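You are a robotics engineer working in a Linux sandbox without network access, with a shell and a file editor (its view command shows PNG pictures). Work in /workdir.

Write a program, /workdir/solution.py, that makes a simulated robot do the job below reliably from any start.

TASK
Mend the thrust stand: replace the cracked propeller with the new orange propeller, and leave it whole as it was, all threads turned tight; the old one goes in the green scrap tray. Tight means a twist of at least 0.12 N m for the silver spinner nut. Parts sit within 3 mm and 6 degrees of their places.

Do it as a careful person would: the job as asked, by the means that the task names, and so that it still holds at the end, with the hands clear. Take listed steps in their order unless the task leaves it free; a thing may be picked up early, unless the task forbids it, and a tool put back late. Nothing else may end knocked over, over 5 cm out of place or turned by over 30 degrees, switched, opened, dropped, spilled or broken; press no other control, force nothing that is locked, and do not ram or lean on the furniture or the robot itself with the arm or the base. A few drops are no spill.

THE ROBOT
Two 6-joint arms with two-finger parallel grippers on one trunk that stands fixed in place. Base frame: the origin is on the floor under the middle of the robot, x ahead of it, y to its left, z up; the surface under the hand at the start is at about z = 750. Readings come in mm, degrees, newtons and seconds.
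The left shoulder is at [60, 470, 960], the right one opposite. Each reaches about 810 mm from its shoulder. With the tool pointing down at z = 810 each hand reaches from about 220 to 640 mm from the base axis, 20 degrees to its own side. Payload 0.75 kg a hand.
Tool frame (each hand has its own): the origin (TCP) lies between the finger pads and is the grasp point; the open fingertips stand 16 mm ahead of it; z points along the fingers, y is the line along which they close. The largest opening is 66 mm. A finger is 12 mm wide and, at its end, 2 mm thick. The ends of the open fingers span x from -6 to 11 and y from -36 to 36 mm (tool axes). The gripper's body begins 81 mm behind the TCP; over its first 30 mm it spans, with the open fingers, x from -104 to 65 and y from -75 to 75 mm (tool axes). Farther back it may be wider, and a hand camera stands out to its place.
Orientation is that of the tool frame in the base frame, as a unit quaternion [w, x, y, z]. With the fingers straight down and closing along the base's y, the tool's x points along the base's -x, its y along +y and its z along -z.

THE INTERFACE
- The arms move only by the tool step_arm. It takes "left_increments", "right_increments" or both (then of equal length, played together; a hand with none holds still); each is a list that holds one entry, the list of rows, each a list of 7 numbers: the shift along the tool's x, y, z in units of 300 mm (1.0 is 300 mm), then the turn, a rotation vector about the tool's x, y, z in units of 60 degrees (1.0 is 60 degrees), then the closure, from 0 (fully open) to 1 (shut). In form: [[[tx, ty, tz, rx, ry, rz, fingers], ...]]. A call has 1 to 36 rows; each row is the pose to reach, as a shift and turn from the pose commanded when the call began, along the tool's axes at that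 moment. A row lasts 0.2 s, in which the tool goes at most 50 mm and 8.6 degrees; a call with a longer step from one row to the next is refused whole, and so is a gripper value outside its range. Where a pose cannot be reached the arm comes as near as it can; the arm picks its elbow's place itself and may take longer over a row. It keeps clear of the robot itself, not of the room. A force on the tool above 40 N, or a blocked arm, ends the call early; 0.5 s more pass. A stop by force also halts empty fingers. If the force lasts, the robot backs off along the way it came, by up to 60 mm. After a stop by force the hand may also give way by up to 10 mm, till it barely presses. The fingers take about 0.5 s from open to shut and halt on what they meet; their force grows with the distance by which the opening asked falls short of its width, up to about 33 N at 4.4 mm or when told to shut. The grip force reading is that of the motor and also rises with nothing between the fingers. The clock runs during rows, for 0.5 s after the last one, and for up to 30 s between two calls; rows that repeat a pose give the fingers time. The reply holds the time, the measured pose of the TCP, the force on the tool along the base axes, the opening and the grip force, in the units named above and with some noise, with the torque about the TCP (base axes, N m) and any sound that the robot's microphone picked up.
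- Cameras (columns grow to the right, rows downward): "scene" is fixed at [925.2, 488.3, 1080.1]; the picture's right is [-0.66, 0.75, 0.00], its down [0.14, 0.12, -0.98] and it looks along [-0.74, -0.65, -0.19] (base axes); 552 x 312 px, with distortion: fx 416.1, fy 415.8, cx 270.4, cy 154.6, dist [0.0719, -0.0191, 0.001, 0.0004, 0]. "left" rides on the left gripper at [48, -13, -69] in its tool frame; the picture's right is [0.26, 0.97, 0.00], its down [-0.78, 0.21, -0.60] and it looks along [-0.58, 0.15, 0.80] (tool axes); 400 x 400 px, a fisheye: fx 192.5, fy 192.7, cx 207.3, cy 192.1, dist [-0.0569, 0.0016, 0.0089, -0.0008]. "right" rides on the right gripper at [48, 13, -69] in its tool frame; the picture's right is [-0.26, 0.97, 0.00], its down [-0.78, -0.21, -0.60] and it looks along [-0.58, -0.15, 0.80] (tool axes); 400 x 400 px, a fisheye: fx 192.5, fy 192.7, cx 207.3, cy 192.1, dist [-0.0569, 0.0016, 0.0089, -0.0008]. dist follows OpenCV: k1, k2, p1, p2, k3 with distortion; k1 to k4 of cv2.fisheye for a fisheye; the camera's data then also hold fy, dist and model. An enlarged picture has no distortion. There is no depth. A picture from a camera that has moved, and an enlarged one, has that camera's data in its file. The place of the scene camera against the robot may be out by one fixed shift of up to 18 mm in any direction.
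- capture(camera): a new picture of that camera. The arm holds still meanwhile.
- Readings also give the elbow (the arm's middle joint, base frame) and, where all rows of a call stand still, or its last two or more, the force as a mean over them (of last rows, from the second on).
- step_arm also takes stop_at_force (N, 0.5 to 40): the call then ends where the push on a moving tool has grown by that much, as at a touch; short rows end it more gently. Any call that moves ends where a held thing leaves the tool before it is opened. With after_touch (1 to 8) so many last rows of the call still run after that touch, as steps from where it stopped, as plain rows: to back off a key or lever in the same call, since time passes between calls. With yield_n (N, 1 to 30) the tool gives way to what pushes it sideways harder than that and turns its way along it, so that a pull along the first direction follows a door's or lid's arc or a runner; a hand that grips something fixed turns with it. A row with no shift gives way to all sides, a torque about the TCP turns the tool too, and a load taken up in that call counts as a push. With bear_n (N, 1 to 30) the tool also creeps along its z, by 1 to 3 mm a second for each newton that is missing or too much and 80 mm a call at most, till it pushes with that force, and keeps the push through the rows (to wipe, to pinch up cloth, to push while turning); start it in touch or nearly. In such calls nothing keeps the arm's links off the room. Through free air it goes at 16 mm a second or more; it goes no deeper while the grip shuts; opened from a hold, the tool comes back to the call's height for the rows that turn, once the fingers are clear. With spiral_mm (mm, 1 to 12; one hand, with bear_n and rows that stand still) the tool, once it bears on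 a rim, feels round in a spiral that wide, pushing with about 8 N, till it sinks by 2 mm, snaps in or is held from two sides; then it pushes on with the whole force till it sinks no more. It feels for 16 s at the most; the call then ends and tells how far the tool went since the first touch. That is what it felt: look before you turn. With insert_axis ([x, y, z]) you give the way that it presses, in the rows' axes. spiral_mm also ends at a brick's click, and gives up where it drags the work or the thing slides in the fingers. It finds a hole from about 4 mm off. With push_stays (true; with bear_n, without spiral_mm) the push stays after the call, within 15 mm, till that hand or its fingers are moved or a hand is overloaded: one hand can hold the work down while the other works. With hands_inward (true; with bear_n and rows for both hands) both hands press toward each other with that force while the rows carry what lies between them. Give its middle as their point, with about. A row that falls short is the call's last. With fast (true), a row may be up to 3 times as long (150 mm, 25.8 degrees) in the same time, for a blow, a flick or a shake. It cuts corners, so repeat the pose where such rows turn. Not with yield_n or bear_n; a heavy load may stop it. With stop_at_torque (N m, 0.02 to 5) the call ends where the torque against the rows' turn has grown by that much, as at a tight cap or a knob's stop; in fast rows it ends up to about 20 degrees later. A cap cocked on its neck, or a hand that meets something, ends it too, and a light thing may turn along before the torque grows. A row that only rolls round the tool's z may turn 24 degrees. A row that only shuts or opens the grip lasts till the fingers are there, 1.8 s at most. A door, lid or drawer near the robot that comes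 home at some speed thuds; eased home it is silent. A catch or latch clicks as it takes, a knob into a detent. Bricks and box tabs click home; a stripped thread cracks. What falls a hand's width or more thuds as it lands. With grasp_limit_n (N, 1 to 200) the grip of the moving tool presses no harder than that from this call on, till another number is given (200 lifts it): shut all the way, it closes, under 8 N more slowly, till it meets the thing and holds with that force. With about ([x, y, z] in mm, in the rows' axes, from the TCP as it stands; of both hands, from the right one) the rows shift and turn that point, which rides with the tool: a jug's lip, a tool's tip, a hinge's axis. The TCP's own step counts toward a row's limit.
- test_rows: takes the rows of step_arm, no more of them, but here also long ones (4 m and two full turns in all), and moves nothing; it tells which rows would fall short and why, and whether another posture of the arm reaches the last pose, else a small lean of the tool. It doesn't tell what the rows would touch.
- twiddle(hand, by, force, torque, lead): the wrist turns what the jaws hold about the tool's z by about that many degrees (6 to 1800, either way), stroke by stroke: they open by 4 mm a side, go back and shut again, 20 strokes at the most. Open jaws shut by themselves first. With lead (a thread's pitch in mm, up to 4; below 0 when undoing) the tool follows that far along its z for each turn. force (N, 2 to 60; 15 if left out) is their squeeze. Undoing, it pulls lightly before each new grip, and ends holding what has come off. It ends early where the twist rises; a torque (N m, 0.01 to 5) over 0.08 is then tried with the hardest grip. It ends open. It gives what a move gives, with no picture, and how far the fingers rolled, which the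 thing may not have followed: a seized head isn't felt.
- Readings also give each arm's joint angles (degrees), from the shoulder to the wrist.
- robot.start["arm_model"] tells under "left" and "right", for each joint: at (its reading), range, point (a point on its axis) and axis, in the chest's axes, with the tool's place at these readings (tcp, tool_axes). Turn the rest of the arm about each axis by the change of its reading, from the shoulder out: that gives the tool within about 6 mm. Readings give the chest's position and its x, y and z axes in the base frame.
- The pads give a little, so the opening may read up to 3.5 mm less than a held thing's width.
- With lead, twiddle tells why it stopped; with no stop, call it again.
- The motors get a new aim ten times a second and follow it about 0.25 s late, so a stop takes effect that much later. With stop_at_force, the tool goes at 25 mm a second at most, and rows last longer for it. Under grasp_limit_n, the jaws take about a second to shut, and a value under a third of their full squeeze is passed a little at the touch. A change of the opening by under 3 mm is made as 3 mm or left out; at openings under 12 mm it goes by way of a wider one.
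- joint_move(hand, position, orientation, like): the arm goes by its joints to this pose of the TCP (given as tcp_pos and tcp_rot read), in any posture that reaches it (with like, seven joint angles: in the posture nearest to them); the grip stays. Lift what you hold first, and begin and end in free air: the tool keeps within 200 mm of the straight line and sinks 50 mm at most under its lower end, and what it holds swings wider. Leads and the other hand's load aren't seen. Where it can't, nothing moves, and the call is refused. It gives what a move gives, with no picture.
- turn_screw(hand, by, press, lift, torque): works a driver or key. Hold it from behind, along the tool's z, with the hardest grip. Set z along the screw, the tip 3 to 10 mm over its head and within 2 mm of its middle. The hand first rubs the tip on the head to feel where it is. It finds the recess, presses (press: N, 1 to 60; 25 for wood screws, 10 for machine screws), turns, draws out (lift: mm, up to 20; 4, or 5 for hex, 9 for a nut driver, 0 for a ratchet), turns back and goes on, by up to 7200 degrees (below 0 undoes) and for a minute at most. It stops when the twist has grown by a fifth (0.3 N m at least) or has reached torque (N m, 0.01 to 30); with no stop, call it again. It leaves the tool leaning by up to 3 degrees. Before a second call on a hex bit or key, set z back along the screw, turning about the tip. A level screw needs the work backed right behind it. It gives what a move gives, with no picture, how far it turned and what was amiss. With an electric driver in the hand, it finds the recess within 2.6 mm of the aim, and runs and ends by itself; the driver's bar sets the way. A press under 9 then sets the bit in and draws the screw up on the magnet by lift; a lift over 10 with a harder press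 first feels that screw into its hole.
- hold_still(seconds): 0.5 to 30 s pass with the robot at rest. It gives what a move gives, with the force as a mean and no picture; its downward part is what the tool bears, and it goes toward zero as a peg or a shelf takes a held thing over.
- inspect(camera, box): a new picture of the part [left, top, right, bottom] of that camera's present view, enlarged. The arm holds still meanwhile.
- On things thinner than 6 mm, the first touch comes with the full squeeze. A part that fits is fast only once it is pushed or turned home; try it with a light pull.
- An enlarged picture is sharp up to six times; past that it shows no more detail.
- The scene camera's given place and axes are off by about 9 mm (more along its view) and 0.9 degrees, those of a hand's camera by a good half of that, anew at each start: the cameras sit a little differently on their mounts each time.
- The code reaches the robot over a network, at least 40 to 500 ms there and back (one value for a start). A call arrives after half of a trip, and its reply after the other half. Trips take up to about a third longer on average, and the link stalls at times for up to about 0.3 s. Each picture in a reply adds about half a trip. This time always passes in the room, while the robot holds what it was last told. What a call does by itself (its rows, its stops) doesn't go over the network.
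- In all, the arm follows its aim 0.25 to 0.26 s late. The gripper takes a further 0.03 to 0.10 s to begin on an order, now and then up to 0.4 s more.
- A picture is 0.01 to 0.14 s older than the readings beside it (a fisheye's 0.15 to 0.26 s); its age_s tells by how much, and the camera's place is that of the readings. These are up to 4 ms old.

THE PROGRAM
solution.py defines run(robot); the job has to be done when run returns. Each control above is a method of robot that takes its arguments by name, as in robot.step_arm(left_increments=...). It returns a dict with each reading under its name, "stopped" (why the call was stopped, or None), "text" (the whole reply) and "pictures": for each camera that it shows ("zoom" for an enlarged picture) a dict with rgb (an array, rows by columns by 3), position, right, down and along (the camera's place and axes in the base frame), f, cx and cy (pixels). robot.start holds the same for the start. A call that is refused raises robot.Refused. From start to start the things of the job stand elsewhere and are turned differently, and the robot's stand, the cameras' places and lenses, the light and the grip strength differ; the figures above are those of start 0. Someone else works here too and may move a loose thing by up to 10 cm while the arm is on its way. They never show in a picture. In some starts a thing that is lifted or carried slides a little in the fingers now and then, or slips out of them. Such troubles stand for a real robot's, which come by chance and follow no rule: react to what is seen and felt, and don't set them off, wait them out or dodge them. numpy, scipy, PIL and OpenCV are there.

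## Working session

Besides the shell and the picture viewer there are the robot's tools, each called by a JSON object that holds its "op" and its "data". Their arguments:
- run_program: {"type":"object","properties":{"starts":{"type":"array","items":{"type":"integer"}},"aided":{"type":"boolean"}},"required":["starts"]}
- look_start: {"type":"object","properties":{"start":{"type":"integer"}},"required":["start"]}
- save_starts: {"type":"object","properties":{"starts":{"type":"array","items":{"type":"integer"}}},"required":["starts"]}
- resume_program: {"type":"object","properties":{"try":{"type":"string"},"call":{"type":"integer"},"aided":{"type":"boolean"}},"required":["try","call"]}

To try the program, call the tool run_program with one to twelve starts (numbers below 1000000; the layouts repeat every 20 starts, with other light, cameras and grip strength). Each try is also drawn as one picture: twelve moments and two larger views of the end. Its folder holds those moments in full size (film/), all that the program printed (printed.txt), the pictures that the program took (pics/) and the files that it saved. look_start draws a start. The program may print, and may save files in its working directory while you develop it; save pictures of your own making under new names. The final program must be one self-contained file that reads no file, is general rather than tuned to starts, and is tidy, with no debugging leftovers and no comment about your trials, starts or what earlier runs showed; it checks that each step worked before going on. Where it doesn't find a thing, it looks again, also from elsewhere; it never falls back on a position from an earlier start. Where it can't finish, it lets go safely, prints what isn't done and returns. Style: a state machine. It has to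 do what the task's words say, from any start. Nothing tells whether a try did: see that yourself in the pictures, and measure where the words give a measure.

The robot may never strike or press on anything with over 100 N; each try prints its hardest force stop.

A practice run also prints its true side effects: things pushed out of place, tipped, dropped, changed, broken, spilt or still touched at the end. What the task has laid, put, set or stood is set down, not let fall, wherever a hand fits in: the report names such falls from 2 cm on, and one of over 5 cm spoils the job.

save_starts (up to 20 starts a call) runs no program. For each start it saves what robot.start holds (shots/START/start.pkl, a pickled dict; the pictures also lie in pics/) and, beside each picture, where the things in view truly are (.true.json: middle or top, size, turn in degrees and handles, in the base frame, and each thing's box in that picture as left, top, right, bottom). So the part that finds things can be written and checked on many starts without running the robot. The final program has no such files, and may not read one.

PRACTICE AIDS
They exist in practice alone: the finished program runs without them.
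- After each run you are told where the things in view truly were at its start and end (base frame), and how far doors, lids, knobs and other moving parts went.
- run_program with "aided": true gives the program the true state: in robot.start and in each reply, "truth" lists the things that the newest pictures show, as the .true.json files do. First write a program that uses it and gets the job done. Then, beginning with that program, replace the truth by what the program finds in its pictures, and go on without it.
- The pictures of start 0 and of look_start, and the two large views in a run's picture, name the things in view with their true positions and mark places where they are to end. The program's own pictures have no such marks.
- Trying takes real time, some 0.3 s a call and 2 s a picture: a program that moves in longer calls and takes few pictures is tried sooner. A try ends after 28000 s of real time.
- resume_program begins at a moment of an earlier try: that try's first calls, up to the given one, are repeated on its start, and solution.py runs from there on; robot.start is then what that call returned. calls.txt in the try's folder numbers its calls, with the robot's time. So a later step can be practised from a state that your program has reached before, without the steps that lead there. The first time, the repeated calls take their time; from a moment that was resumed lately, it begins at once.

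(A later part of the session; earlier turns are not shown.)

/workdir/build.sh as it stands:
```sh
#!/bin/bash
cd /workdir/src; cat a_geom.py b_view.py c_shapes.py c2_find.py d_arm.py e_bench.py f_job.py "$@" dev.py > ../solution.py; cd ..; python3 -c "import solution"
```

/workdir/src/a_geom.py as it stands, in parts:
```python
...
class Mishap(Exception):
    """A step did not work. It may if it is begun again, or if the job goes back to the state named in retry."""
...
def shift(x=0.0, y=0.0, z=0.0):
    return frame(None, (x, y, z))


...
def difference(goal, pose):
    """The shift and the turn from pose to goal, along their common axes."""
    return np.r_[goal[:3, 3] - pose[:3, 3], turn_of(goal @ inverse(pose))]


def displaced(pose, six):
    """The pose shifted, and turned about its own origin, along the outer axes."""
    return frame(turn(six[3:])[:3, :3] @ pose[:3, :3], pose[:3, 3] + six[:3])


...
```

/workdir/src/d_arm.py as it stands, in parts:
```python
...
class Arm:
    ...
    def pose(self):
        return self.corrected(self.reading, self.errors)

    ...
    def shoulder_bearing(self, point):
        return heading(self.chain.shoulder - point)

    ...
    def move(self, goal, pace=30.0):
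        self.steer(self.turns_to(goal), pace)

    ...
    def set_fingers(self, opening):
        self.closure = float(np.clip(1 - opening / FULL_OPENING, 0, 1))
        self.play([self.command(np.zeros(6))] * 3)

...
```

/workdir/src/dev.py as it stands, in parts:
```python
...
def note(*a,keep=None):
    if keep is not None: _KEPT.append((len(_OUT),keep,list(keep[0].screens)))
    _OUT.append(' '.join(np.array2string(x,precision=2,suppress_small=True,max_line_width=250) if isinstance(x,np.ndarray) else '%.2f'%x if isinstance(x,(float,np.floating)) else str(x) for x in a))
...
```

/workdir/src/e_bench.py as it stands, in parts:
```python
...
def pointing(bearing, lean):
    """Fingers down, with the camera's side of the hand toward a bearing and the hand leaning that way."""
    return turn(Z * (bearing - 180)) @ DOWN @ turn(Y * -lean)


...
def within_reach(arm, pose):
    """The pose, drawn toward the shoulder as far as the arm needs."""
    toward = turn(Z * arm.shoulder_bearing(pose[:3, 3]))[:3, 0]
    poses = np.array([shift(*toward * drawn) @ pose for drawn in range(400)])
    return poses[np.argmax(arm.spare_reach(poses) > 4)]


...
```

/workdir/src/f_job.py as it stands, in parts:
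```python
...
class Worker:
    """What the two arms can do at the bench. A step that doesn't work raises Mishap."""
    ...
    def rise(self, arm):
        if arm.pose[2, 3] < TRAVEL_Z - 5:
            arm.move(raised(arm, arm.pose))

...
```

```bash
cd /workdir && cat src/d_arm.py src/e_bench.py
```

```text
# ---------------------------------------------------------------- an arm

DOWN = frame(np.diag([-1.0, 1.0, -1.0]))
FULL_OPENING = 66.0


class Chain:
    """An arm's kinematics, as its readings go."""

    def __init__(self, start, side):
        model = start["arm_model"][side]
        self.used = [i for i, axis in enumerate(model["axis"]) if any(axis)]
        chest = from_axes(start["chest axes"], start["chest position"])
        self.zero = np.array(model["at"])[self.used]
        self.limits = np.array(model["range"])[self.used]
        self.points = apply(chest, model["point"])[self.used]
        self.axes = unit(np.array(model["axis"])[self.used]) @ chest[:3, :3].T
        self.tool = chest @ from_axes(model["tool_axes"], model["tcp"])
        shoulder, elbow, _, wrist = self.points[1:5]
        self.shoulder = shoulder
        self.upper_arm, self.forearm = length(elbow - shoulder), length(wrist - elbow)
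        self.wrist = apply(inverse(self.tool), wrist)

    def forward(self, angles):
        """The tool's pose, and how it shifts and turns for a degree at each joint."""
        turns = Rotation.from_rotvec(self.axes * (angles - self.zero)[:, None], degrees=True).as_matrix()
        pose, axes, points = np.eye(4), [], []
        for rotation, axis, point in zip(turns, self.axes, self.points):
            axes.append(pose[:3, :3] @ axis)
            points.append(apply(pose, point))
            pose = pose @ frame(rotation, point - rotation @ point)
        pose = pose @ self.tool
        return pose, np.c_[np.radians(np.cross(axes, pose[:3, 3] - points)), axes].T

    def solve(self, goal, angles):
        """The joint angles that come nearest to a pose."""
        scale = np.array([1, 1, 1, 10, 10, 10])
        for _ in range(60):
            pose, slope = self.forward(angles)
            slope, miss = slope * scale[:, None], difference(goal, pose) * scale
            step = np.linalg.solve(slope.T @ slope + 0.01 * np.eye(6), slope.T @ miss)
            before, angles = angles, np.clip(angles + step * min(1, 15 / max(np.abs(step).max(), 1e-9)),
                                             *self.limits.T)
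            if np.abs(angles - before).max() < 1e-3:
                break
        return angles

    def wrists(self, poses):
        """The ways from the shoulder to the wrist at poses of the tool."""
        return poses[..., :3, :3] @ self.wrist + poses[..., :3, 3] - self.shoulder

    def wrist_bend(self, poses):
        """The angle between the forearm and the tool at each of several poses."""
        ways = self.wrists(poses)
        spans = length(ways)
        cosine = (spans ** 2 + self.forearm ** 2 - self.upper_arm ** 2) / (2 * spans * self.forearm)
        pitch = np.arcsin(ways[:, 2] / spans) - np.arccos(np.clip(cosine, -1, 1))
        forearms = np.c_[unit(ways[:, :2]) * np.cos(pitch)[:, None], np.sin(pitch)]
        return np.degrees(np.arccos(np.clip((forearms * poses[:, :3, 2]).sum(1), -1, 1)))


class Arm:
    """Moves one hand to true poses, and takes its pictures."""

    HALF_BAND = np.array([0.28, 0.8, 0.3, 0.2, 0.2, 0.3])
    ERROR_SIZE = np.array([0.6, 0.6, 0.6, 2.0, 2.0, 2.0, 5.0, 5.0, 5.0, 1.0])
    SHOULDER, WRIST = 1, [3, 4]

    def __init__(self, robot, side):
        self.robot, self.side = robot, side
        self.outward = 1 if side == "left" else -1
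        self.chain = Chain(robot.start, side)
        self.read(robot.start)
        pitch_axis = self.chain.forward(self.angles)[1][3:, self.SHOULDER]
        droop = np.clip(np.degrees(np.cross(self.reading[:3, 2], -Z) @ pitch_axis), -2, 2)
        self.slack = np.c_[droop * np.array([0, 0.5, 0.5, 0, 0, 0]), self.HALF_BAND]
        self.doubt = [np.diag([0.2, 0.25 * half]) ** 2 for half in self.HALF_BAND]
        self.aim = self.command(np.zeros(6))
        self.closure = 1 - self.opening / FULL_OPENING
        self.mount = inverse(self.reading) @ View(robot.start["pictures"][side]).pose
        self.errors = np.zeros(10)
        self.held = self.gripped = self.stopped_at = None
        self.oriented = False

    # What the readings mean

    def read(self, reply):
        w, *xyz = reply[self.side + "_tcp_rot"]
        self.reading = frame(Rotation.from_quat([*xyz, w]).as_matrix(), reply[self.side + "_tcp_pos"])
        self.angles = self.chain.solve(self.reading, np.array(reply[self.side + "_joint angles"])[self.chain.used])
        self.opening = reply[self.side + "_opening"]
        self.force = np.array(reply[self.side + "_force"])
        self.torque = reply[self.side + "_torque"] @ self.reading[:3, 2]
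        return reply

    def corrected(self, reading, errors):
        """The true pose for a reading, if the joints and the arm's footing are off by these errors."""
        angles = self.chain.solve(reading, self.angles)
        bent = self.chain.forward(angles + errors[:6])[0] @ inverse(self.chain.forward(angles)[0]) @ reading
        return displaced(bent, np.r_[errors[6:9], 0, 0, errors[9]])

    @property
    def pose(self):
        return self.corrected(self.reading, self.errors)

    def turns_to(self, goal):
        """How far each joint has to turn to bring the tool to a true pose."""
        reading = goal
        for _ in range(4):
            reading = displaced(reading, difference(goal, self.corrected(reading, self.errors)))
        return self.chain.solve(reading, self.angles) - self.angles

    def learn_errors(self, camera):
        """Change the errors as little as will explain this true pose of the camera."""
        for _ in range(3):
            miss, slope = jacobian(lambda e: difference(self.corrected(self.reading, e) @ self.mount, camera),
                                   self.errors)
            self.errors = self.errors - self.ERROR_SIZE * np.linalg.lstsq(slope * self.ERROR_SIZE, miss, rcond=None)[0]

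    def spare_reach(self, goals):
        """How much farther than to these true poses the arm could reach."""
        chain = self.chain
        ways = chain.wrists(goals) - chain.wrists(self.pose) + chain.wrists(self.reading)
        return chain.upper_arm + chain.forearm - length(ways)

    def shoulder_bearing(self, point):
        return heading(self.chain.shoulder - point)

    # Pictures

    def place_view(self, picture):
        view = View(picture)
        view.pose = self.pose @ self.mount
        view.screens = [fingers_screen(self.mount, self.opening)]
        if self.held:
            view.screens.append(part_screen(inverse(self.mount) @ self.held.pose, self.held.kind))
        return view

    def look(self, points=None, margin=8):
        """A new picture: the whole view, or enlarged to just hold these points."""
        if points is None:
            return self.place_view(self.robot.capture(camera=self.side)["pictures"][self.side])
        whole = View(self.robot.start["pictures"][self.side])
        pixels = whole.project(apply(inverse(self.pose @ self.mount), points))
        half = np.clip(np.ptp(pixels, axis=0).max() / 2 + margin, 34, 110)
        middle = np.clip((pixels.min(0) + pixels.max(0)) / 2, half + 1, whole.size - half - 1)
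        box = [int(round(v)) for v in (*(middle - half), *(middle + half))]
        return self.place_view(self.robot.inspect(camera=self.side, box=box)["pictures"]["zoom"])

    def calibrate(self):
        """Find how the camera sits on the hand, from the open fingers in its picture."""
        outline = fingers_outline(self.opening)
        view = self.look(apply(self.pose, outline[:, :3] * (1, 0.8, 0) + TIP_Z * Z), 32)
        view.screens = []
        given = inverse(self.mount)
        rough = search(view, [shift(z=z) @ given for z in range(-14, 15, 2)], lambda eye: outline, 54, 3)[0]
        pose, share, count = fit(view, rough, lambda eye: outline, (8, 8, 8, 0.3, 0.3, 0.3))
        note("calibrate", self.side, share, count, untwist(self.mount) - untwist(inverse(pose)))
        if share < 0.8 or count < 40:
            return False
        self.mount = inverse(pose)
        return True

    # Motion
    # A joint only moves once its command leads it by its sag plus half its dead band.
    # These two, the joint's slack, are learnt whenever the hand moves freely.

    def command(self, turns, share=1.0):
        """The pose to command for a share of these turns of the joints. Joints that needn't turn rest mid-band."""
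        sag, half_band = self.slack.T
        lead = sag + half_band * np.sign(turns) * ramp(np.abs(turns), 0.02, 0.06)
        return self.chain.forward(self.angles + share * turns + lead)[0]

    def learn_slack(self, turned):
        leads = self.chain.solve(self.aim, self.angles) - self.angles
        for slack, doubt, lead, turned_by in zip(self.slack, self.doubt, leads, turned):
            doubt[0, 0] += 0.02 ** 2 + (0.015 * length(turned[1:3])) ** 2
            if abs(turned_by) > 0.25 or abs(lead - slack[0]) > slack[1] + 0.05:
                row = np.array([1, np.sign(turned_by if abs(turned_by) > 0.25 else lead - slack[0])])
                gain = doubt @ row / (row @ doubt @ row + 0.15 ** 2)
                slack += gain * (lead - row @ slack)
                doubt -= np.outer(gain, row @ doubt)

    def play(self, aims, **options):
        """Send the commanded pose through these aims, one to a row. Tells why it stopped, if it did."""
        steps = np.array([untwist(inverse(self.aim) @ aim) for aim in aims])
        steps[:, 5] = np.unwrap(steps[:, 5], period=360)
        rows = [[*(step / (300, 300, 300, 60, 60, 60)).tolist(), float(self.closure)] for step in steps]
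        reply = self.read(self.robot.step_arm(**{self.side + "_increments": [rows]}, **options))
        self.aim = self.command(np.zeros(6)) if reply["stopped"] or "out of reach" in reply["text"] else aims[-1]
        return reply["stopped"]

    def steer(self, turns, pace=30.0, free=True):
        """Take up the slack, and go straight to where these turns of the joints lead, by pace mm a row."""
        before, begin, end = self.angles, self.command(turns, 0), self.command(turns)
        way = difference(end, begin)
        count = int(max(length(way[:3]) / pace, length(way[3:]) / 7.5)) + 1
        aims = [displaced(begin, way * k / count) for k in range(count + 1)] + [end]
        for first in range(0, len(aims), 36):
            stopped = self.play(aims[first:first + 36])
            if stopped:
                raise Mishap(f"the {self.side} arm was stopped: {stopped}")
        if free:
            self.learn_slack(self.angles - before)

    def move(self, goal, pace=30.0):
        self.steer(self.turns_to(goal), pace)

    def relax(self):
        """Stop pushing on what the hand touches."""
        self.steer(np.zeros(6), free=False)

    def miss(self, goal):
        """The way from the fingertips to where they would be at this pose."""
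        return difference(goal @ shift(z=TIP_Z), self.pose @ shift(z=TIP_Z))

    def tip_slope(self):
        """How the fingertips shift for a degree at each joint."""
        pose, slope = self.chain.forward(self.angles)
        return slope[:3] + np.radians(np.cross(slope[3:].T, TIP_Z * pose[:3, 2])).T

    def settle(self, goal, sideways=0.7, upright=1.0, hover=0.0):
        """Bring the fingertips to their place, or to where the shoulder alone will lower them onto it.

        Each joint that moves adds to the scatter, so the last corrections are left to shoulder and wrist.
        """
        for tries in range(30):
            sideways += 0.05 * (tries > 6)
            miss, slope, turns = self.miss(goal), self.tip_slope(), np.zeros(6)
            joints = [self.SHOULDER, *self.WRIST]
            turns[joints] = np.linalg.solve(slope[:, joints], miss[:3])
            aside, high = length(slope[:, self.WRIST] @ turns[self.WRIST]), -miss[2] - hover
            note("  settle", miss, aside, high)
            if aside > 3.5 or abs(high) > 6 or length(miss[3:]) > 1.6:
                self.move(shift(z=hover) @ goal, 10.0)
            elif aside > sideways or abs(high) > upright:
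                turns[self.SHOULDER] = -high / slope[2, self.SHOULDER] * (abs(high) > upright)
                turns[self.WRIST] *= aside > sideways
                self.steer(turns)
            else:
                return
        raise Mishap(f"the {self.side} hand does not come to rest in its place")

    def slide(self, rise, step=2.5, force=8.0, swing=False):
        """Go up or down in small steps: straight, or by a swing of the shoulder. Tells whether nothing was met.

        stopped_at keeps the pose in which the hand first got about as far as it did in the end.
        """
        start, sign, asked, gone, path = self.pose, np.sign(rise), 0.0, 0.0, []
        while gone < abs(rise) - step / 2:
            asked += step
            if swing:
                turns = np.eye(6)[self.SHOULDER] * sign * (asked - gone) / self.tip_slope()[2, self.SHOULDER]
            else:
                turns = self.turns_to(shift(z=sign * asked) @ start)
            self.steer(turns, free=False)
            gone = -sign * self.miss(start)[2]
            note("  slide", asked, gone, self.miss(start)[:2], self.force)
            path.append((gone, self.pose))
            self.stopped_at = next(pose for reached, pose in path if reached > gone - 0.6)
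            if asked - gone > (3.5 if -sign * self.force[2] > force else 14):
                self.relax()
                return False
        return True

    def roll_room(self, sign):
        """How far the wrist can still roll that way about the tool's z."""
        sense = np.sign(self.chain.axes[-1] @ self.chain.tool[:3, 2])
        return self.chain.limits[-1, 1] - 10 - sign * sense * self.angles[-1]

    def roll(self, by, pace=22.0, **options):
        """Roll about the tool's z, by pace degrees a row. Tells how far it went."""
        count, room = int(abs(by) / pace) + 1, self.roll_room(1)
        self.play([self.aim @ turn(Z * by * k / count) for k in (*range(1, count + 1), count)], **options)
        return room - self.roll_room(1)

    def set_fingers(self, opening):
        self.closure = float(np.clip(1 - opening / FULL_OPENING, 0, 1))
        self.play([self.command(np.zeros(6))] * 3)

    def grips(self, kind):
        """Whether the fingers are shut on something as wide as this kind of part."""
        return self.closure == 1 and abs(self.opening - 2 * RADIUS[kind] + 1.5) < 4


# ---------------------------------------------------------------- what is where

ALL_ROUND = range(0, 360, 15)


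class Part:
    """A part, its place (stand, peg, bench, tray or hand) and its pose.

    On the stand and in a hand the pose is in their frame, elsewhere in the base frame.
    """

    def __init__(self, name, kind, place, pose):
        self.name, self.kind, self.place, self.pose = name, kind, place, pose
        self.footprint = (BLADE_SPAN, 11) if kind == "propeller" else (12, 12)
        self.yaws = (0, 180) if kind == "propeller" else ALL_ROUND

    def turned_all_ways(self, pose):
        return [pose @ turn(Z * yaw) for yaw in self.yaws]


def is_lying(pose):
    return lean_of(pose[:3, 2]) > 45


def lying(kind):
    """The pose of a round part that lies on its side, with its top toward x."""
    return shift(z=RADIUS[kind]) @ turn(Y * 90) @ shift(z=-WAIST[kind])


def level(pose, z):
    """The pose at this height that has the same place and heading, and just stands or just lies."""
    place = shift(pose[0, 3], pose[1, 3], z)
    if is_lying(pose):
        return place @ turn(Z * heading(pose[:3, 2])) @ turn(Y * 90)
    return place @ turn(Z * heading(pose[:3, 0]))


def lies_in_tray(tray, propeller):
    tips = apply(inverse(tray) @ propeller, [-BLADE_SPAN * X, BLADE_SPAN * X])
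    return (np.abs(tips[:, :2]) < np.add(TRAY_HALF, (2, -4))).all() and tips[:, 2].max() < TRAY_FLOOR + 10


def box_corners(pose, half, top):
    return apply(pose, [(x * half[0], y * half[1], z) for x in (-1, 1) for y in (-1, 1) for z in (0, top)])


def surroundings(kind, pose, radius):
    """The corners of the space that a part takes up if it is up to radius from this pose."""
    corners = box_corners(pose, (10, 10), HEIGHT[kind])
    return np.vstack([corners + (x, y, 0) for x in (-radius, radius) for y in (-radius, radius)])


def distances(pose):
    """A pose in the camera's frame, and the same somewhat nearer and farther."""
    return [shift(*pose[:3, 3] * share) @ pose for share in np.linspace(-0.09, 0.09, 7)]


def fit_part(view, kind, poses, radius, tilt=0.5):
    """The best fit of a part within radius of one of these poses, and the share of its edges that show."""
    shape, expected = OUTLINES[kind], [inverse(view.pose) @ pose for pose in poses]
    pixels = radius * view.focal[0] / length(expected[0][:3, 3])
    starts = search(view, [near for pose in expected for near in distances(pose)], shape,
                    max(pixels, 8), max(pixels / 20, 2), 6 + len(poses) // 4)
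    leeway = (10, 10, 10, 10 if is_lying(poses[0]) else tilt, tilt, 0.01)
    fits = [fit(view, start, shape, leeway, (8, 6, 4, 3, 3)) for start in [*starts, expected[0]]]
    pose, share, count = max(fits, key=lambda result: result[1] * (result[2] > 25))
    note("fit_part", kind, len(poses), share, count, untwist(inverse(expected[0]) @ pose), keep=(view, kind, poses, radius, tilt))
    return (view.pose @ pose, share) if share > SHARE_NEEDED[kind] and count > 25 else (None, 0.0)


class Bench:
    """Keeps track of the things by the hand cameras."""

    def __init__(self):
        self.stand = self.tray = self.peg = None
        self.nut = Part("spinner nut", "nut", "stand", seated("nut"))
        self.washer = Part("thrust washer", "washer", "stand", seated("washer"))
        self.old = Part("cracked propeller", "propeller", "stand", None)
        self.new = Part("new propeller", "propeller", "peg", None)
        self.parts = (self.nut, self.washer, self.old, self.new)
        self.far = np.inf
        self.cluttered = []

    def pose_of(self, part):
        return self.stand @ part.pose if part.place == "stand" else part.pose

    def obstacles(self, but):
        """The things that a hand has to keep clear of, as boxes (pose, half sizes, height)."""
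        boxes = [(self.stand, PLATE_HALF, PLATE_TOP), (self.stand, (20, 50), 82), (self.stand, (12, 12), 135),
                 (self.peg, (35, 25), PEG_SEAT - 3), (shift(z=BENCH_Z), (TRUNK_FRONT, 900), 150),
                 (shift(self.far + 335, 0, BENCH_Z), (300, 900), 210)]
        for side in (-1, 1):
            boxes += [(self.tray @ shift(x=side * TRAY_HALF[0]), (3, TRAY_HALF[1]), TRAY_RIM),
                      (self.tray @ shift(y=side * TRAY_HALF[1]), (TRAY_HALF[0], 3), TRAY_RIM)]
        boxes += [(self.pose_of(part), part.footprint, HEIGHT[part.kind]) for part in self.parts
                  if part is not but and part.place != "hand"]
        return boxes + [(shift(*point), (15, 15), 30) for point in self.cluttered]

    def see_stand(self, arm, glimpse=False):
        """Fit the stand to a picture. Its tilt and height correct the arm; the rest places the stand.

        With glimpse it is enough that the little that shows of it is still in its place.
        """
        shape = stand_shape({part.kind: part.pose for part in self.parts if part.place == "stand"})
        points = np.vstack([box_corners(self.stand, PLATE_HALF, PLATE_TOP), apply(self.stand, [Z * 130])])
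        for roughly in (False, True) if arm.oriented else (True,):
            view = arm.look(points, 25 if roughly else 8)
            expected = inverse(view.pose) @ self.stand
            if roughly:
                poses = [pose @ turn(Z * yaw) for pose in distances(expected) for yaw in (-6, -3, 0, 3, 6)]
                pose = search(view, poses, plate_outline, 60, 3)[0]
                pose = fit(view, pose, plate_outline, (10, 10, 10, 5, 5, 5), (8, 6, 4, 3))[0]
                tilts = [shift(z=PLATE_TOP) @ turn((*tilt, 0)) @ shift(z=-PLATE_TOP) for tilt in grid(4, 0.4)]
                pose = pick(view, pose, tilts, shape, 1.5)
                pose, share, count = fit(view, pose, shape, (10, 10, 10, 5, 5, 5), (4, 3, 2, 2))
            else:
                pose = search(view, [expected @ turn(Z * yaw) for yaw in (-3, 0, 3)], shape, 24, 2)[0]
                pose, share, count = fit(view, pose, shape, (10, 10, 3, 1, 1, 5), (6, 4, 3, 2, 2))
            seen = view.pose @ pose
            stand = level(seen @ shift(z=SHAFT_TOP), BENCH_Z)
            note("see_stand", arm.side, roughly, share, count, "tilt", turn_of(seen)[:2], "z", seen[2, 3], "moved", difference(stand, self.stand)[[0, 1, 5]])
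            if share > 0.6 and count > 55 and lean_of(seen[:3, 2]) < (3 if arm.oriented else 10):
                arm.learn_errors(stand @ inverse(pose))
                self.stand, arm.oriented = stand, True
                return True
            if glimpse and share > 0.7 and count > 20 and length(difference(stand, self.stand)[:2]) < 5:
                return True
        return False

    def place_stand(self, arm, pose):
        """Correct the arm that has just seen the stand, so that it sees it at this pose."""
        arm.learn_errors(pose @ inverse(self.stand) @ arm.pose @ arm.mount)
        self.stand = pose

    def identify(self, arm, part, spot):
        """A part's pose if it stands, or lies on its side, near a level pose."""
        view = arm.look(surroundings(part.kind, spot, 22), 2)
        fits = [fit_part(view, part.kind, [spot], 20)]
        if part.kind != "propeller":
            fits.append(fit_part(view, part.kind, [pose @ lying(part.kind) for pose in part.turned_all_ways(spot)], 20))
        seen = max(fits, key=lambda result: result[1])[0]
        if seen is None:
            return None
        eye, z = view.pose[:3, 3], spot[2, 3] + RADIUS[part.kind] * is_lying(seen)
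        if abs(seen[2, 3] - z) < 14:
            seen[:3, 3] = eye + (seen[:3, 3] - eye) * (z - eye[2]) / (seen[2, 3] - eye[2])
        return level(along_blades(arm.look(), seen) if part.kind == "propeller" else seen, seen[2, 3])

    def see_part(self, arm, part, radius):
        """Fit a part that is near its known place. Off the stand, a small miss in height corrects the arm."""
        pose = self.pose_of(part)
        view = arm.look(surroundings(part.kind, pose, radius), 2)
        seen = fit_part(view, part.kind, [pose], radius)[0]
        if seen is None:
            return None
        if part.kind == "propeller":
            seen = along_blades(arm.look(), seen)
        if part.place != "stand":
            z = pose[2, 3] if abs(seen[2, 3] - pose[2, 3]) < 9 else seen[2, 3]
            arm.learn_errors(shift(z=z - seen[2, 3]) @ view.pose)
            part.pose = level(seen, z)
        return seen

    def see_held(self, arm):
        """Fit the part in the fingers; it is expected to lean as it did when they shut on it."""
        part = arm.held
        if not arm.grips(part.kind):
            return False
        expected = arm.pose @ frame(arm.gripped[:3, :3], part.pose[:3, 3])
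        view = arm.look(surroundings(part.kind, expected, 6), 2)
        view.screens = view.screens[:1]
        seen = fit_part(view, part.kind, [expected], 8, 1.5)[0]
        if seen is None:
            return False
        if part.kind == "propeller":
            whole = arm.look()
            whole.screens = whole.screens[:1]
            seen = along_blades(whole, seen)
        part.pose = inverse(arm.pose) @ seen
        note("held", part.pose[:3, 3], "slid", untwist(inverse(arm.gripped) @ part.pose))
        return True


# ---------------------------------------------------------------- how to hold a hand
# A hold is the hand's pose in the frame of a part that the ends of its fingers grip.

TRAVEL_Z = BENCH_Z + 166
PART_OPENING = 44.0
LEANS = (0, 5, 10, 15, 20, 25, 30, 35, 40)
TIPPING_LEAN = 37.0
HAND = np.array([corner for side in (-1, 1) for rise in (0, 20, 45, 70)
                 for corner in (finger_corners(PART_OPENING, side, rise)[k] for k in (0, 4))]
                + [(x, y, -81) for x in np.linspace(-104, 65, 7) for y in np.linspace(-75, 75, 7)]
                + [(x, y, -52) for x in (30, 70) for y in (-35, 0, 35)])


def pointing(bearing, lean):
    """Fingers down, with the camera's side of the hand toward a bearing and the hand leaning that way."""
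    return turn(Z * (bearing - 180)) @ DOWN @ turn(Y * -lean)


def top_hold(kind, bearing, lean=0):
    """A hold from above. The nut lies on the axis that the wrist rolls about."""
    height, off_axis = (6.0, 0.0) if kind == "nut" else (4.8, TIP_X)
    return shift(z=height + 4 * np.sin(np.radians(lean))) @ pointing(bearing, lean) @ shift(-off_axis, 0, 3 - TIP_Z)


def side_hold(kind, lean, roll=0):
    """A hold on a part that lies on its side, with the hand leaning toward the part's top."""
    return shift(z=WAIST[kind]) @ pointing(180, 90 - lean) @ turn(Z * roll) @ shift(-TIP_X, 0, 3.5 - TIP_Z)


def resting(kind, hold):
    """How a part is put down from a hold: upright, tipped so that it drops upright, or on its side."""
    lean = lean_of(-hold[:3, 2])
    return np.eye(4) if lean < 45 else turn(Y * (90 - 2 * TIPPING_LEAN)) if lean < 62 else lying(kind)


def clearance(points, boxes):
    """How near sets of points (sets x points x 3) come to any of the boxes."""
    nearest = np.inf
    for pose, half, top in boxes:
        local = apply(inverse(pose), points)
        outside = np.concatenate([np.abs(local[..., :2]) - half, local[..., 2:] - top], -1)
        nearest = np.minimum(nearest, length(np.maximum(outside, 0)).min(-1))
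    return nearest


def awkwardness(arm, hands, boxes):
    """What each of several poses of a hand costs, by wrist, reach and room; infinite where it won't do."""
    hands = np.array(hands)
    roll = np.abs(wrapped(heading(hands[:, :3, 0].T) - heading((arm.chain.shoulder - hands[:, :3, 3]).T)))
    reach, bend = arm.spare_reach(shift(z=40) @ hands), arm.chain.wrist_bend(hands)
    room = clearance(HAND @ hands[:, :3, :3].transpose(0, 2, 1) + hands[:, None, :3, 3], boxes)
    costs = roll / 10 + np.maximum(20 - reach, 0) + 2 * np.maximum(25 - room, 0) + np.maximum(35 - bend, 0)
    return np.where((roll < 100) & (reach > 6) & (room > 2) & (bend > 15) & (bend < 95), costs, np.inf)


def within_reach(arm, pose):
    """The pose, drawn toward the shoulder as far as the arm needs."""
    toward = turn(Z * arm.shoulder_bearing(pose[:3, 3]))[:3, 0]
    poses = np.array([shift(*toward * drawn) @ pose for drawn in range(400)])
    return poses[np.argmax(arm.spare_reach(poses) > 4)]


def viewpoint(arm, point, distance, across=None):
    """The most upright pose in which the hand's camera is that far over a point, clear of the fingers.

    With across, the fingers close along that heading.
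    """
    bearing = arm.shoulder_bearing(point)
    roll = 0 if across is None else wrapped(bearing - across - 90, 180)
    from_point = turn(Z * roll) @ shift(*(distance * (0.1 * X - Z) - arm.mount[:3, 3]))
    poses = [shift(*point) @ pointing(bearing, lean) @ from_point for lean in LEANS]
    return within_reach(arm, next((pose for pose in poses if arm.spare_reach(pose) > 10), poses[-1]))


def raised(arm, pose):
    """The pose, lifted till the fingers pass over all that is on the stand."""
    return within_reach(arm, shift(z=TRAVEL_Z - pose[2, 3]) @ pose)
```

```bash
cd /workdir && for s in 5 6 15; do echo "=== $s"; grep -A14 "^DROP" runs/023_start$s/notes.txt | grep -v "    #" | cut -c1-160; grep "FOUND spinner\|ARMS\|MISHAP\|clutter\|PECK" runs/023_start$s/notes.txt | cut -c1-170; done
```

```text
=== 5
DROP spinner nut [483.41 -74.07 915.62]
    T#144 nut:(483, -80, 764, -177, 0)
!#144 None ['heard: thud'] [482.6, -72.6, 916.1] F [2.3, 1.5, 0.1] open 39.80
MISHAP park_nut dropped
===== recover
match stand [372.09 -14.59 750.     0.     0.     0.  ] 0.68
see_stand left False 0.91 227 tilt [0.08 0.29] z 750.10 moved [2.71 0.13 1.71]
see_stand left False 0.94 233 tilt [0.01 0.01] z 749.95 moved [-0.05  0.08  0.  ]
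match stand [374.75 -14.38 750.     0.     0.     3.  ] 0.64
see_stand right False 0.90 212 tilt [-0.24  0.1 ] z 748.74 moved [ 0.77 -0.98 -1.33]
ARMS DIFFER [-7.56 -8.42 -2.43]
MISHAP park_nut dropped
FOUND spinner nut [485.09 -74.98 750.     0.     0.    -0.  ]
clutter 0.03 [126.86 103.95   0.  ]
PECK new propeller [0. 0.] met [0.08 0.31] reached [  0.08   0.31 102.53] [  0.44   1.27 -90.18]
PECK thrust washer [0. 0.] met [ 0.49 -0.56] reached [  0.49  -0.56 105.56] [-0.37  0.77 -0.35]
FOUND spinner nut [484.01 -75.22 750.     0.     0.    -0.  ]
PECK spinner nut [0. 0.] met [2.51 2.6 ] reached [  3.17   3.66 112.08] [ 1.32 -0.31 -0.49]
PECK spinner nut [0. 0.] met [-0.29  0.25] reached [ -0.32   0.29 108.33] [ 0.15  0.55 -0.55]
=== 6
DROP spinner nut [431.04  69.93 912.68]
    T#125 nut:(430, 62, 764, 157, 0)
MISHAP park_nut dropped
===== recover
match stand [326.09  88.86 750.     0.     0.     0.  ] 0.69
see_stand left False 0.88 212 tilt [-0.07 -0.12] z 750.14 moved [ 0.3  -0.18 -0.09]
see_stand left False 0.88 212 tilt [-0.01 -0.  ] z 749.93 moved [ 0.08 -0.05  0.01]
match stand [326.47  88.62 750.     0.     0.     0.  ] 0.65
see_stand right False 0.93 228 tilt [0.01 0.04] z 750.23 moved [ 1.02 -1.12  0.19]
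ARMS DIFFER [-5.27  1.17  4.91]
MISHAP park_nut dropped
FOUND spinner nut [432.73  70.22 750.     0.     0.     0.  ]
clutter 0.03 [130.13  49.65   0.  ]
PECK new propeller [0. 0.] met [0.56 0.16] reached [  0.56   0.16 104.83] [  0.01   0.5  -90.14]
PECK thrust washer [0. 0.] met [-0.94  0.56] reached [ -0.94   0.56 103.3 ] [0.6  1.06 0.16]
FOUND spinner nut [433.86  70.06 750.     0.     0.     0.  ]
PECK spinner nut [0. 0.] met [-0.24  0.04] reached [ -0.55   0.47 108.7 ] [ 0.75  0.77 -0.23]
=== 15
DROP spinner nut [286.91  23.25 914.58]
    T#128 nut:(287, 29, 764, 159, 0)
!#128 None ['heard: thud'] [286.4, 30.8, 915.5] F [0.8, 0.0, -0.6] open 40.30
MISHAP park_nut dropped
===== recover
match stand [374.49 127.03 750.     0.     0.     0.  ] 0.69
see_stand left False 0.86 206 tilt [ 0.04 -0.07] z 749.67 moved [ 0.29 -2.19 -0.33]
see_stand left False 0.86 207 tilt [0.02 0.03] z 749.82 moved [-0.07  0.01 -0.01]
match stand [374.71 133.85 750.     0.     0.     0.  ] 0.57
see_stand right False 0.90 213 tilt [-0.04 -0.05] z 750.07 moved [ 0.26 -8.73 -0.25]
ARMS DIFFER [ 4.33 -1.4  -2.18]
MISHAP park_nut dropped
FOUND spinner nut [287.93  23.02 750.     0.     0.     0.  ]
clutter 0.04 [105.41 124.65   0.  ]
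PECK new propeller [0. 0.] met [ 0.34 -0.31] reached [  0.34  -0.31 105.38] [  0.22   1.29 -90.03]
PECK thrust washer [0. 0.] met [ 1.02 -0.88] reached [  1.38  -1.03 111.8 ] [0.46 0.23 0.81]
PECK thrust washer [-0.3  0. ] met [0.18 0.76] reached [  0.18   0.76 105.21] [0.47 0.28 0.55]
FOUND spinner nut [288.03  22.68 750.     0.     0.     0.  ]
PECK spinner nut [0. 0.] met [ 0.84 -1.04] reached [  1.31  -2.03 112.12] [ -0.31  -0.25 -74.34]
PECK spinner nut [0.  0.3] met [-0.38  0.61] reached [ -0.43   0.55 108.85] [ -0.36   1.08 -74.74]
```

```bash
cd /workdir && cp -r src src_v4 && cat > src/x7.py <<'EOF'


# dev: let the parts fall once in a carry
_DROP={'spinner nut':1,'thrust washer':1,'cracked propeller':0,'new propeller':0}
_travel=Worker.travel
def _travel2(self,arm,goal):
    if arm.held and _DROP.get(arm.held.name,0)>0:
        _DROP[arm.held.name]-=1
        self.rise(arm); way=difference(goal,arm.pose); way[2]=0; way[3:]=0
        arm.move(displaced(arm.pose,way*_SHARE))
        if _TILT:
            p=arm.pose[:3,3].copy(); p[2]=_Z
            arm.move(within_reach(arm,shift(*p)@pointing(arm.shoulder_bearing(p),_TILT)))
        note('DROP',arm.held.name,arm.pose[:3,3])
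        arm.set_fingers(40); arm.set_fingers(0); raise Mishap('dropped')
    _travel(self,arm,goal)
Worker.travel=_travel2
_SHARE=0.9; _TILT=55; _Z=860
EOF
./build.sh x7.py
```

```text
(no output)
```

{"op": "run_program", "data": {"starts": [1,4,8], "aided": true}}

```text
start 1: the program ran to its end; ended at 923 s after 596 calls; force stops 0; side effects: none; picture: runs/024_start1/film.png
truly, at the start (base frame, mm): new orange propeller middle [290.0, 220.0, 772.0], turned -30.0 degrees; blue thrust washer middle [325.0, 30.0, 848.0], turned -90.0 degrees; silver spinner nut middle [325.0, 30.0, 867.0], turned -90.0 degrees; cracked propeller middle [325.0, 30.0, 839.0], turned -90.0 degrees; green scrap tray top [402.0, -195.0, 754.0], turned -103.0 degrees; red propeller nut middle [586.0, -179.0, 947.0], turned -90.0 degrees; green scrap tray middle [402.0, -195.0, 761.0], turned -103.0 degrees; motor bell middle [586.0, -179.0, 925.0], turned to 0.0 degrees (shut 0.0, open 360.0); thrust stand middle [325.0, 30.0, 806.0], turned -90.0 degrees; propeller peg middle [290.0, 220.0, 763.0], turned -120.0 degrees; roll stick middle [295.0, 402.0, 816.0], turned to -0.0 degrees (shut -25.0, open 25.0); long-nose pliers middle [595.0, -205.0, 759.0], turned -85.0 degrees; pliers handle middle [612.0, -189.0, 759.0], turned to -0.0 degrees (shut 0.0, open 35.0); blue spudger middle [652.0, -143.0, 757.0], turned -106.0 degrees; transmitter power button middle [295.0, 450.0, 792.0], slid to -0.0 (shut 0.0, open 2.0); radio transmitter middle [317.0, 450.0, 771.0], turned -90.0 degrees
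truly, at the end (base frame, mm): new orange propeller middle [325.0, 30.0, 839.0], turned -90.0 degrees; blue thrust washer middle [325.0, 30.0, 848.0], turned -149.0 degrees; silver spinner nut middle [402.0, 26.0, 761.0], turned -84.0 degrees; cracked propeller middle [405.0, -194.0, 758.0], turned 168.0 degrees; green scrap tray top [402.0, -195.0, 754.0], turned -103.0 degrees; radio transmitter middle [317.0, 450.0, 771.0], turned -90.0 degrees; propeller peg middle [289.0, 222.0, 763.0], turned -120.0 degrees; green scrap tray middle [402.0, -195.0, 761.0], turned -103.0 degrees; red propeller nut middle [586.0, -520.0, 947.0], turned -90.0 degrees; motor bell middle [586.0, -520.0, 925.0], turned to 0.0 degrees (shut 0.0, open 360.0); spare radio receiver middle [570.0, -494.0, 763.0], turned -63.0 degrees; red propeller nut middle [586.0, -179.0, 947.0], turned -90.0 degrees; motor bell middle [586.0, -179.0, 925.0], turned to 0.0 degrees (shut 0.0, open 360.0); bench scale middle [550.0, 520.0, 761.0], turned -90.0 degrees; scale pan middle [574.0, 520.0, 778.0], slid to 0.1 (shut -1.0, open 4.0); long-nose pliers middle [595.0, -205.0, 759.0], turned -85.0 degrees
truly, parts that move: motor bell turns from 0 (shut) to 360 (open) degrees: 0 at the start, 0 to 0 on the way, 0 at the end; roll stick turns from -25 (shut) to 25 (open) degrees: -0 at the start, -0 to -0 on the way, -0 at the end; pliers handle turns from 0 (shut) to 35 (open) degrees: -0 at the start, -0 to -0 on the way, -0 at the end; transmitter power button slides from 0 (shut) to 2 (open) mm: -0 at the start, -0 to -0 on the way, -0 at the end; throttle stick turns from -25 (shut) to 25 (open) degrees: -25 at the start, -25 to -25 on the way, -25 at the end; arming switch turns from -25 (shut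) to 25 (open) degrees: -25 at the start, -25 to -25 on the way, -25 at the end; motor bell turns from 0 (shut) to 360 (open) degrees: 0 at the start, 0 to 0 on the way, 0 at the end; motor bell turns from 0 (shut) to 360 (open) degrees: 0 at the start, 0 to 0 on the way, 0 at the end
park_nut: dropped
park_washer: dropped
fit_nut: no hand can move the spinner nut
fit_nut: no hand can move the spinner nut
fit_nut: no hand can move the spinner nut
fit_nut: no hand can move the spinner nut
fit_nut: no hand can move the spinner nut
fit_nut: no hand can move the spinner nut
fit_nut: no hand can move the spinner nut
fit_nut: no hand can move the spinner nut
fit_nut: no hand can move the spinner nut
fit_nut: no hand can move the spinner nut
fit_nut: no hand can move the spinner nut
fit_nut: no hand can move the spinner nut
fit_nut: no hand can move the spinner nut
Not done: fit the nut; turn the nut tight; check the finished work

start 4: the program ran to its end; ended at 1472 s after 892 calls; force stops 13, the hardest at 80 N; side effects: radio was pushed out of place; radio key was pressed out of turn; picture: runs/024_start4/film.png
truly, at the start (base frame, mm): new orange propeller middle [322.0, 193.0, 772.0], turned 8.0 degrees; blue thrust washer middle [425.0, 30.0, 848.0], turned -90.0 degrees; silver spinner nut middle [425.0, 30.0, 867.0], turned -90.0 degrees; cracked propeller middle [425.0, 30.0, 839.0], turned -90.0 degrees; green scrap tray top [509.0, -139.0, 754.0], turned -90.0 degrees; thrust stand middle [425.0, 30.0, 806.0], turned -90.0 degrees; green scrap tray middle [509.0, -139.0, 761.0], turned -90.0 degrees; propeller peg middle [322.0, 193.0, 763.0], turned -82.0 degrees; roll stick middle [395.0, 402.0, 816.0], turned to -0.0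 degrees (shut -25.0, open 25.0); red propeller nut middle [686.0, -180.0, 947.0], turned -90.0 degrees; motor bell middle [686.0, -180.0, 925.0], turned to 0.0 degrees (shut 0.0, open 360.0); transmitter power button middle [395.0, 450.0, 792.0], slid to -0.0 (shut 0.0, open 2.0); radio transmitter middle [418.0, 450.0, 771.0], turned -90.0 degrees; throttle stick middle [383.0, 498.0, 813.0], turned to -25.0 degrees (shut -25.0, open 25.0); long-nose pliers middle [695.0, -205.0, 759.0], turned -85.0 degrees; pliers handle middle [712.0, -189.0, 759.0], turned to -0.0 degrees (shut 0.0, open 35.0)
truly, at the end (base frame, mm): new orange propeller middle [424.0, 29.0, 839.0], turned -91.0 degrees; blue thrust washer middle [425.0, 29.0, 848.0], turned -136.0 degrees; silver spinner nut middle [585.0, 144.0, 760.0], turned -28.0 degrees; cracked propeller middle [511.0, -133.0, 758.0], turned 180.0 degrees; green scrap tray top [509.0, -139.0, 754.0], turned -90.0 degrees; throttle stick middle [412.0, 377.0, 813.0], turned to -24.7 degrees (shut -25.0, open 25.0); roll stick middle [401.0, 281.0, 816.0], turned to -0.1 degrees (shut -25.0, open 25.0); transmitter power button middle [412.0, 328.0, 792.0], slid to -0.0 (shut 0.0, open 2.0); radio transmitter middle [434.0, 323.0, 771.0], turned -104.0 degrees; arming switch middle [481.0, 382.0, 806.0], turned to -24.9 degrees (shut -25.0, open 25.0); propeller peg middle [325.0, 192.0, 763.0], turned -82.0 degrees; tare button middle [582.0, 475.0, 772.0], slid to -0.0 (shut 0.0, open 2.0); green scrap tray middle [509.0, -139.0, 761.0], turned -90.0 degrees; scale power button middle [582.0, 565.0, 772.0], slid to -0.0 (shut 0.0, open 2.0); red propeller nut middle [686.0, -520.0, 947.0], turned -90.0 degrees; motor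 bell middle [686.0, -520.0, 925.0], turned to 0.0 degrees (shut 0.0, open 360.0)
truly, parts that move: roll stick turns from -25 (shut) to 25 (open) degrees: -0 at the start, -0.1 to -0 on the way, -0.1 at the end; motor bell turns from 0 (shut) to 360 (open) degrees: 0 at the start, 0 to 0 on the way, 0 at the end; transmitter power button slides from 0 (shut) to 2 (open) mm: -0 at the start, -0 to 1.5 on the way, -0 at the end; throttle stick turns from -25 (shut) to 25 (open) degrees: -25 at the start, -25 to -24.7 on the way, -24.7 at the end; pliers handle turns from 0 (shut) to 35 (open) degrees: -0 at the start, -0 to -0 on the way, -0 at the end; motor bell turns from 0 (shut) to 360 (open) degrees: 0 at the start, 0 to 0 on the way, 0 at the end; motor bell turns from 0 (shut) to 360 (open) degrees: 0 at the start, 0 to 0 on the way, 0 at the end; scale pan slides from -1 (shut) to 4 (open) mm: 0.1 at the start, 0.1 to 0.1 on the way, 0.1 at the end
t at 41 N (the readings are from after the stop); the commanded pose is now the measured one
fit_nut: the left arm was stopped: stopped in row 7 (left hand): the force on the tool passed its limit at 41 N (the readings are from after the stop); the commanded pose is now the measured one
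fit_nut: the left arm was stopped: stopped in row 7 (left hand): the force on the tool passed its limit at 80 N (the readings are from after the stop); the commanded pose is now the measured one
fit_nut: the left arm was stopped: stopped in row 8 (left hand): the force on the tool passed its limit at 54 N (the readings are from after the stop); the commanded pose is now the measured one
fit_nut: the left arm was stopped: stopped in row 7 (left hand): the force on the tool passed its limit at 40 N (the readings are from after the stop); the commanded pose is now the measured one
fit_nut: the left arm was stopped: stopped in row 7 (left hand): the force on the tool passed its limit at 40 N (the readings are from after the stop); the commanded pose is now the measured one
fit_nut: the left arm was stopped: stopped in row 7 (left hand): the force on the tool passed its limit at 40 N (the readings are from after the stop); the commanded pose is now the measured one
fit_nut: the left arm was stopped: stopped in row 7 (left hand): the force on the tool passed its limit at 40 N (the readings are from after the stop); the commanded pose is now the measured one
fit_nut: the left arm was stopped: stopped in row 7 (left hand): the force on the tool passed its limit at 40 N (the readings are from after the stop); the commanded pose is now the measured one
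fit_nut: the left arm was stopped: stopped in row 8 (left hand): the force on the tool passed its limit at 46 N (the readings are from after the stop); the commanded pose is now the measured one
fit_nut: the left arm was stopped: stopped in row 8 (left hand): the force on the tool passed its limit at 46 N (the readings are from after the stop); the commanded pose is now the measured one
fit_nut: the left arm was stopped: stopped in row 8 (left hand): the force on the tool passed its limit at 62 N (the readings are from after the stop); the commanded pose is now the measured one
fit_nut: the left arm was stopped: stopped in row 8 (left hand): the force on the tool passed its limit at 47 N (the readings are from after the stop); the commanded pose is now the measured one
Not done: fit the nut; turn the nut tight; check the finished work

start 8: the program ran to its end; ended at 1154 s after 663 calls; force stops 0; side effects: none; picture: runs/024_start8/film.png
truly, at the start (base frame, mm): new orange propeller middle [414.0, 138.0, 772.0], turned -10.0 degrees; blue thrust washer middle [325.0, -20.0, 848.0], turned -90.0 degrees; silver spinner nut middle [325.0, -20.0, 867.0], turned -90.0 degrees; cracked propeller middle [325.0, -20.0, 839.0], turned -90.0 degrees; green scrap tray top [384.0, -242.0, 754.0], turned -106.0 degrees; red propeller nut middle [586.0, -230.0, 947.0], turned -90.0 degrees; motor bell middle [586.0, -230.0, 925.0], turned to 0.0 degrees (shut 0.0, open 360.0); green scrap tray middle [384.0, -242.0, 761.0], turned -106.0 degrees; thrust stand middle [325.0, -20.0, 806.0], turned -90.0 degrees; propeller peg middle [414.0, 138.0, 763.0], turned -100.0 degrees; long-nose pliers middle [595.0, -255.0, 759.0], turned -85.0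 degrees; roll stick middle [295.0, 352.0, 816.0], turned to -0.0 degrees (shut -25.0, open 25.0); pliers handle middle [612.0, -239.0, 759.0], turned to -0.0 degrees (shut 0.0, open 35.0); blue spudger middle [652.0, -193.0, 757.0], turned -106.0 degrees; transmitter power button middle [295.0, 400.0, 792.0], slid to -0.0 (shut 0.0, open 2.0); black battery lead middle [665.0, -383.0, 783.0]
truly, at the end (base frame, mm): new orange propeller middle [325.0, -20.0, 839.0], turned -89.0 degrees; blue thrust washer middle [325.0, -20.0, 848.0], turned -24.0 degrees; silver spinner nut middle [412.0, -143.0, 760.0], turned 148.0 degrees; cracked propeller middle [386.0, -243.0, 758.0], turned 165.0 degrees; green scrap tray top [384.0, -242.0, 754.0], turned -106.0 degrees; roll stick middle [295.0, 352.0, 816.0], turned to -0.0 degrees (shut -25.0, open 25.0); throttle stick middle [283.0, 448.0, 813.0], turned to -25.0 degrees (shut -25.0, open 25.0); transmitter power button middle [295.0, 400.0, 792.0], slid to -0.0 (shut 0.0, open 2.0); arming switch middle [350.0, 468.0, 806.0], turned to -25.0 degrees (shut -25.0, open 25.0); radio transmitter middle [318.0, 400.0, 771.0], turned -90.0 degrees; green scrap tray middle [384.0, -242.0, 761.0], turned -106.0 degrees; red propeller nut middle [586.0, -230.0, 947.0], turned -90.0 degrees; motor bell middle [586.0, -230.0, 925.0], turned to 0.0 degrees (shut 0.0, open 360.0); red propeller nut middle [586.0, -570.0, 947.0], turned -90.0 degrees; motor bell middle [586.0, -570.0, 925.0], turned to 0.0 degrees (shut 0.0, open 360.0); propeller peg middle [412.0, 139.0, 763.0], turned -100.0 degrees
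truly, parts that move: motor bell turns from 0 (shut) to 360 (open) degrees: 0 at the start, 0 to 0 on the way, 0 at the end; roll stick turns from -25 (shut) to 25 (open) degrees: -0 at the start, -0 to -0 on the way, -0 at the end; pliers handle turns from 0 (shut) to 35 (open) degrees: -0 at the start, -0 to -0 on the way, -0 at the end; transmitter power button slides from 0 (shut) to 2 (open) mm: -0 at the start, -0 to -0 on the way, -0 at the end; motor bell turns from 0 (shut) to 360 (open) degrees: 0 at the start, 0 to 0 on the way, 0 at the end; motor bell turns from 0 (shut) to 360 (open) degrees: 0 at the start, 0 to 0 on the way, 0 at the end; throttle stick turns from -25 (shut) to 25 (open) degrees: -25 at the start, -25 to -25 on the way, -25 at the end; arming switch turns from -25 (shut) to 25 (open) degrees: -25 at the start, -25 to -25 on the way, -25 at the end
park_nut: dropped
park_washer: dropped
fit_nut: no hand can move the spinner nut
fit_nut: no hand can move the spinner nut
fit_nut: no hand can move the spinner nut
fit_nut: no hand can move the spinner nut
fit_nut: no hand can move the spinner nut
fit_nut: no hand can move the spinner nut
fit_nut: no hand can move the spinner nut
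fit_nut: no hand can move the spinner nut
fit_nut: no hand can move the spinner nut
fit_nut: no hand can move the spinner nut
fit_nut: no hand can move the spinner nut
fit_nut: no hand can move the spinner nut
fit_nut: no hand can move the spinner nut
Not done: fit the nut; turn the nut tight; check the finished work
```

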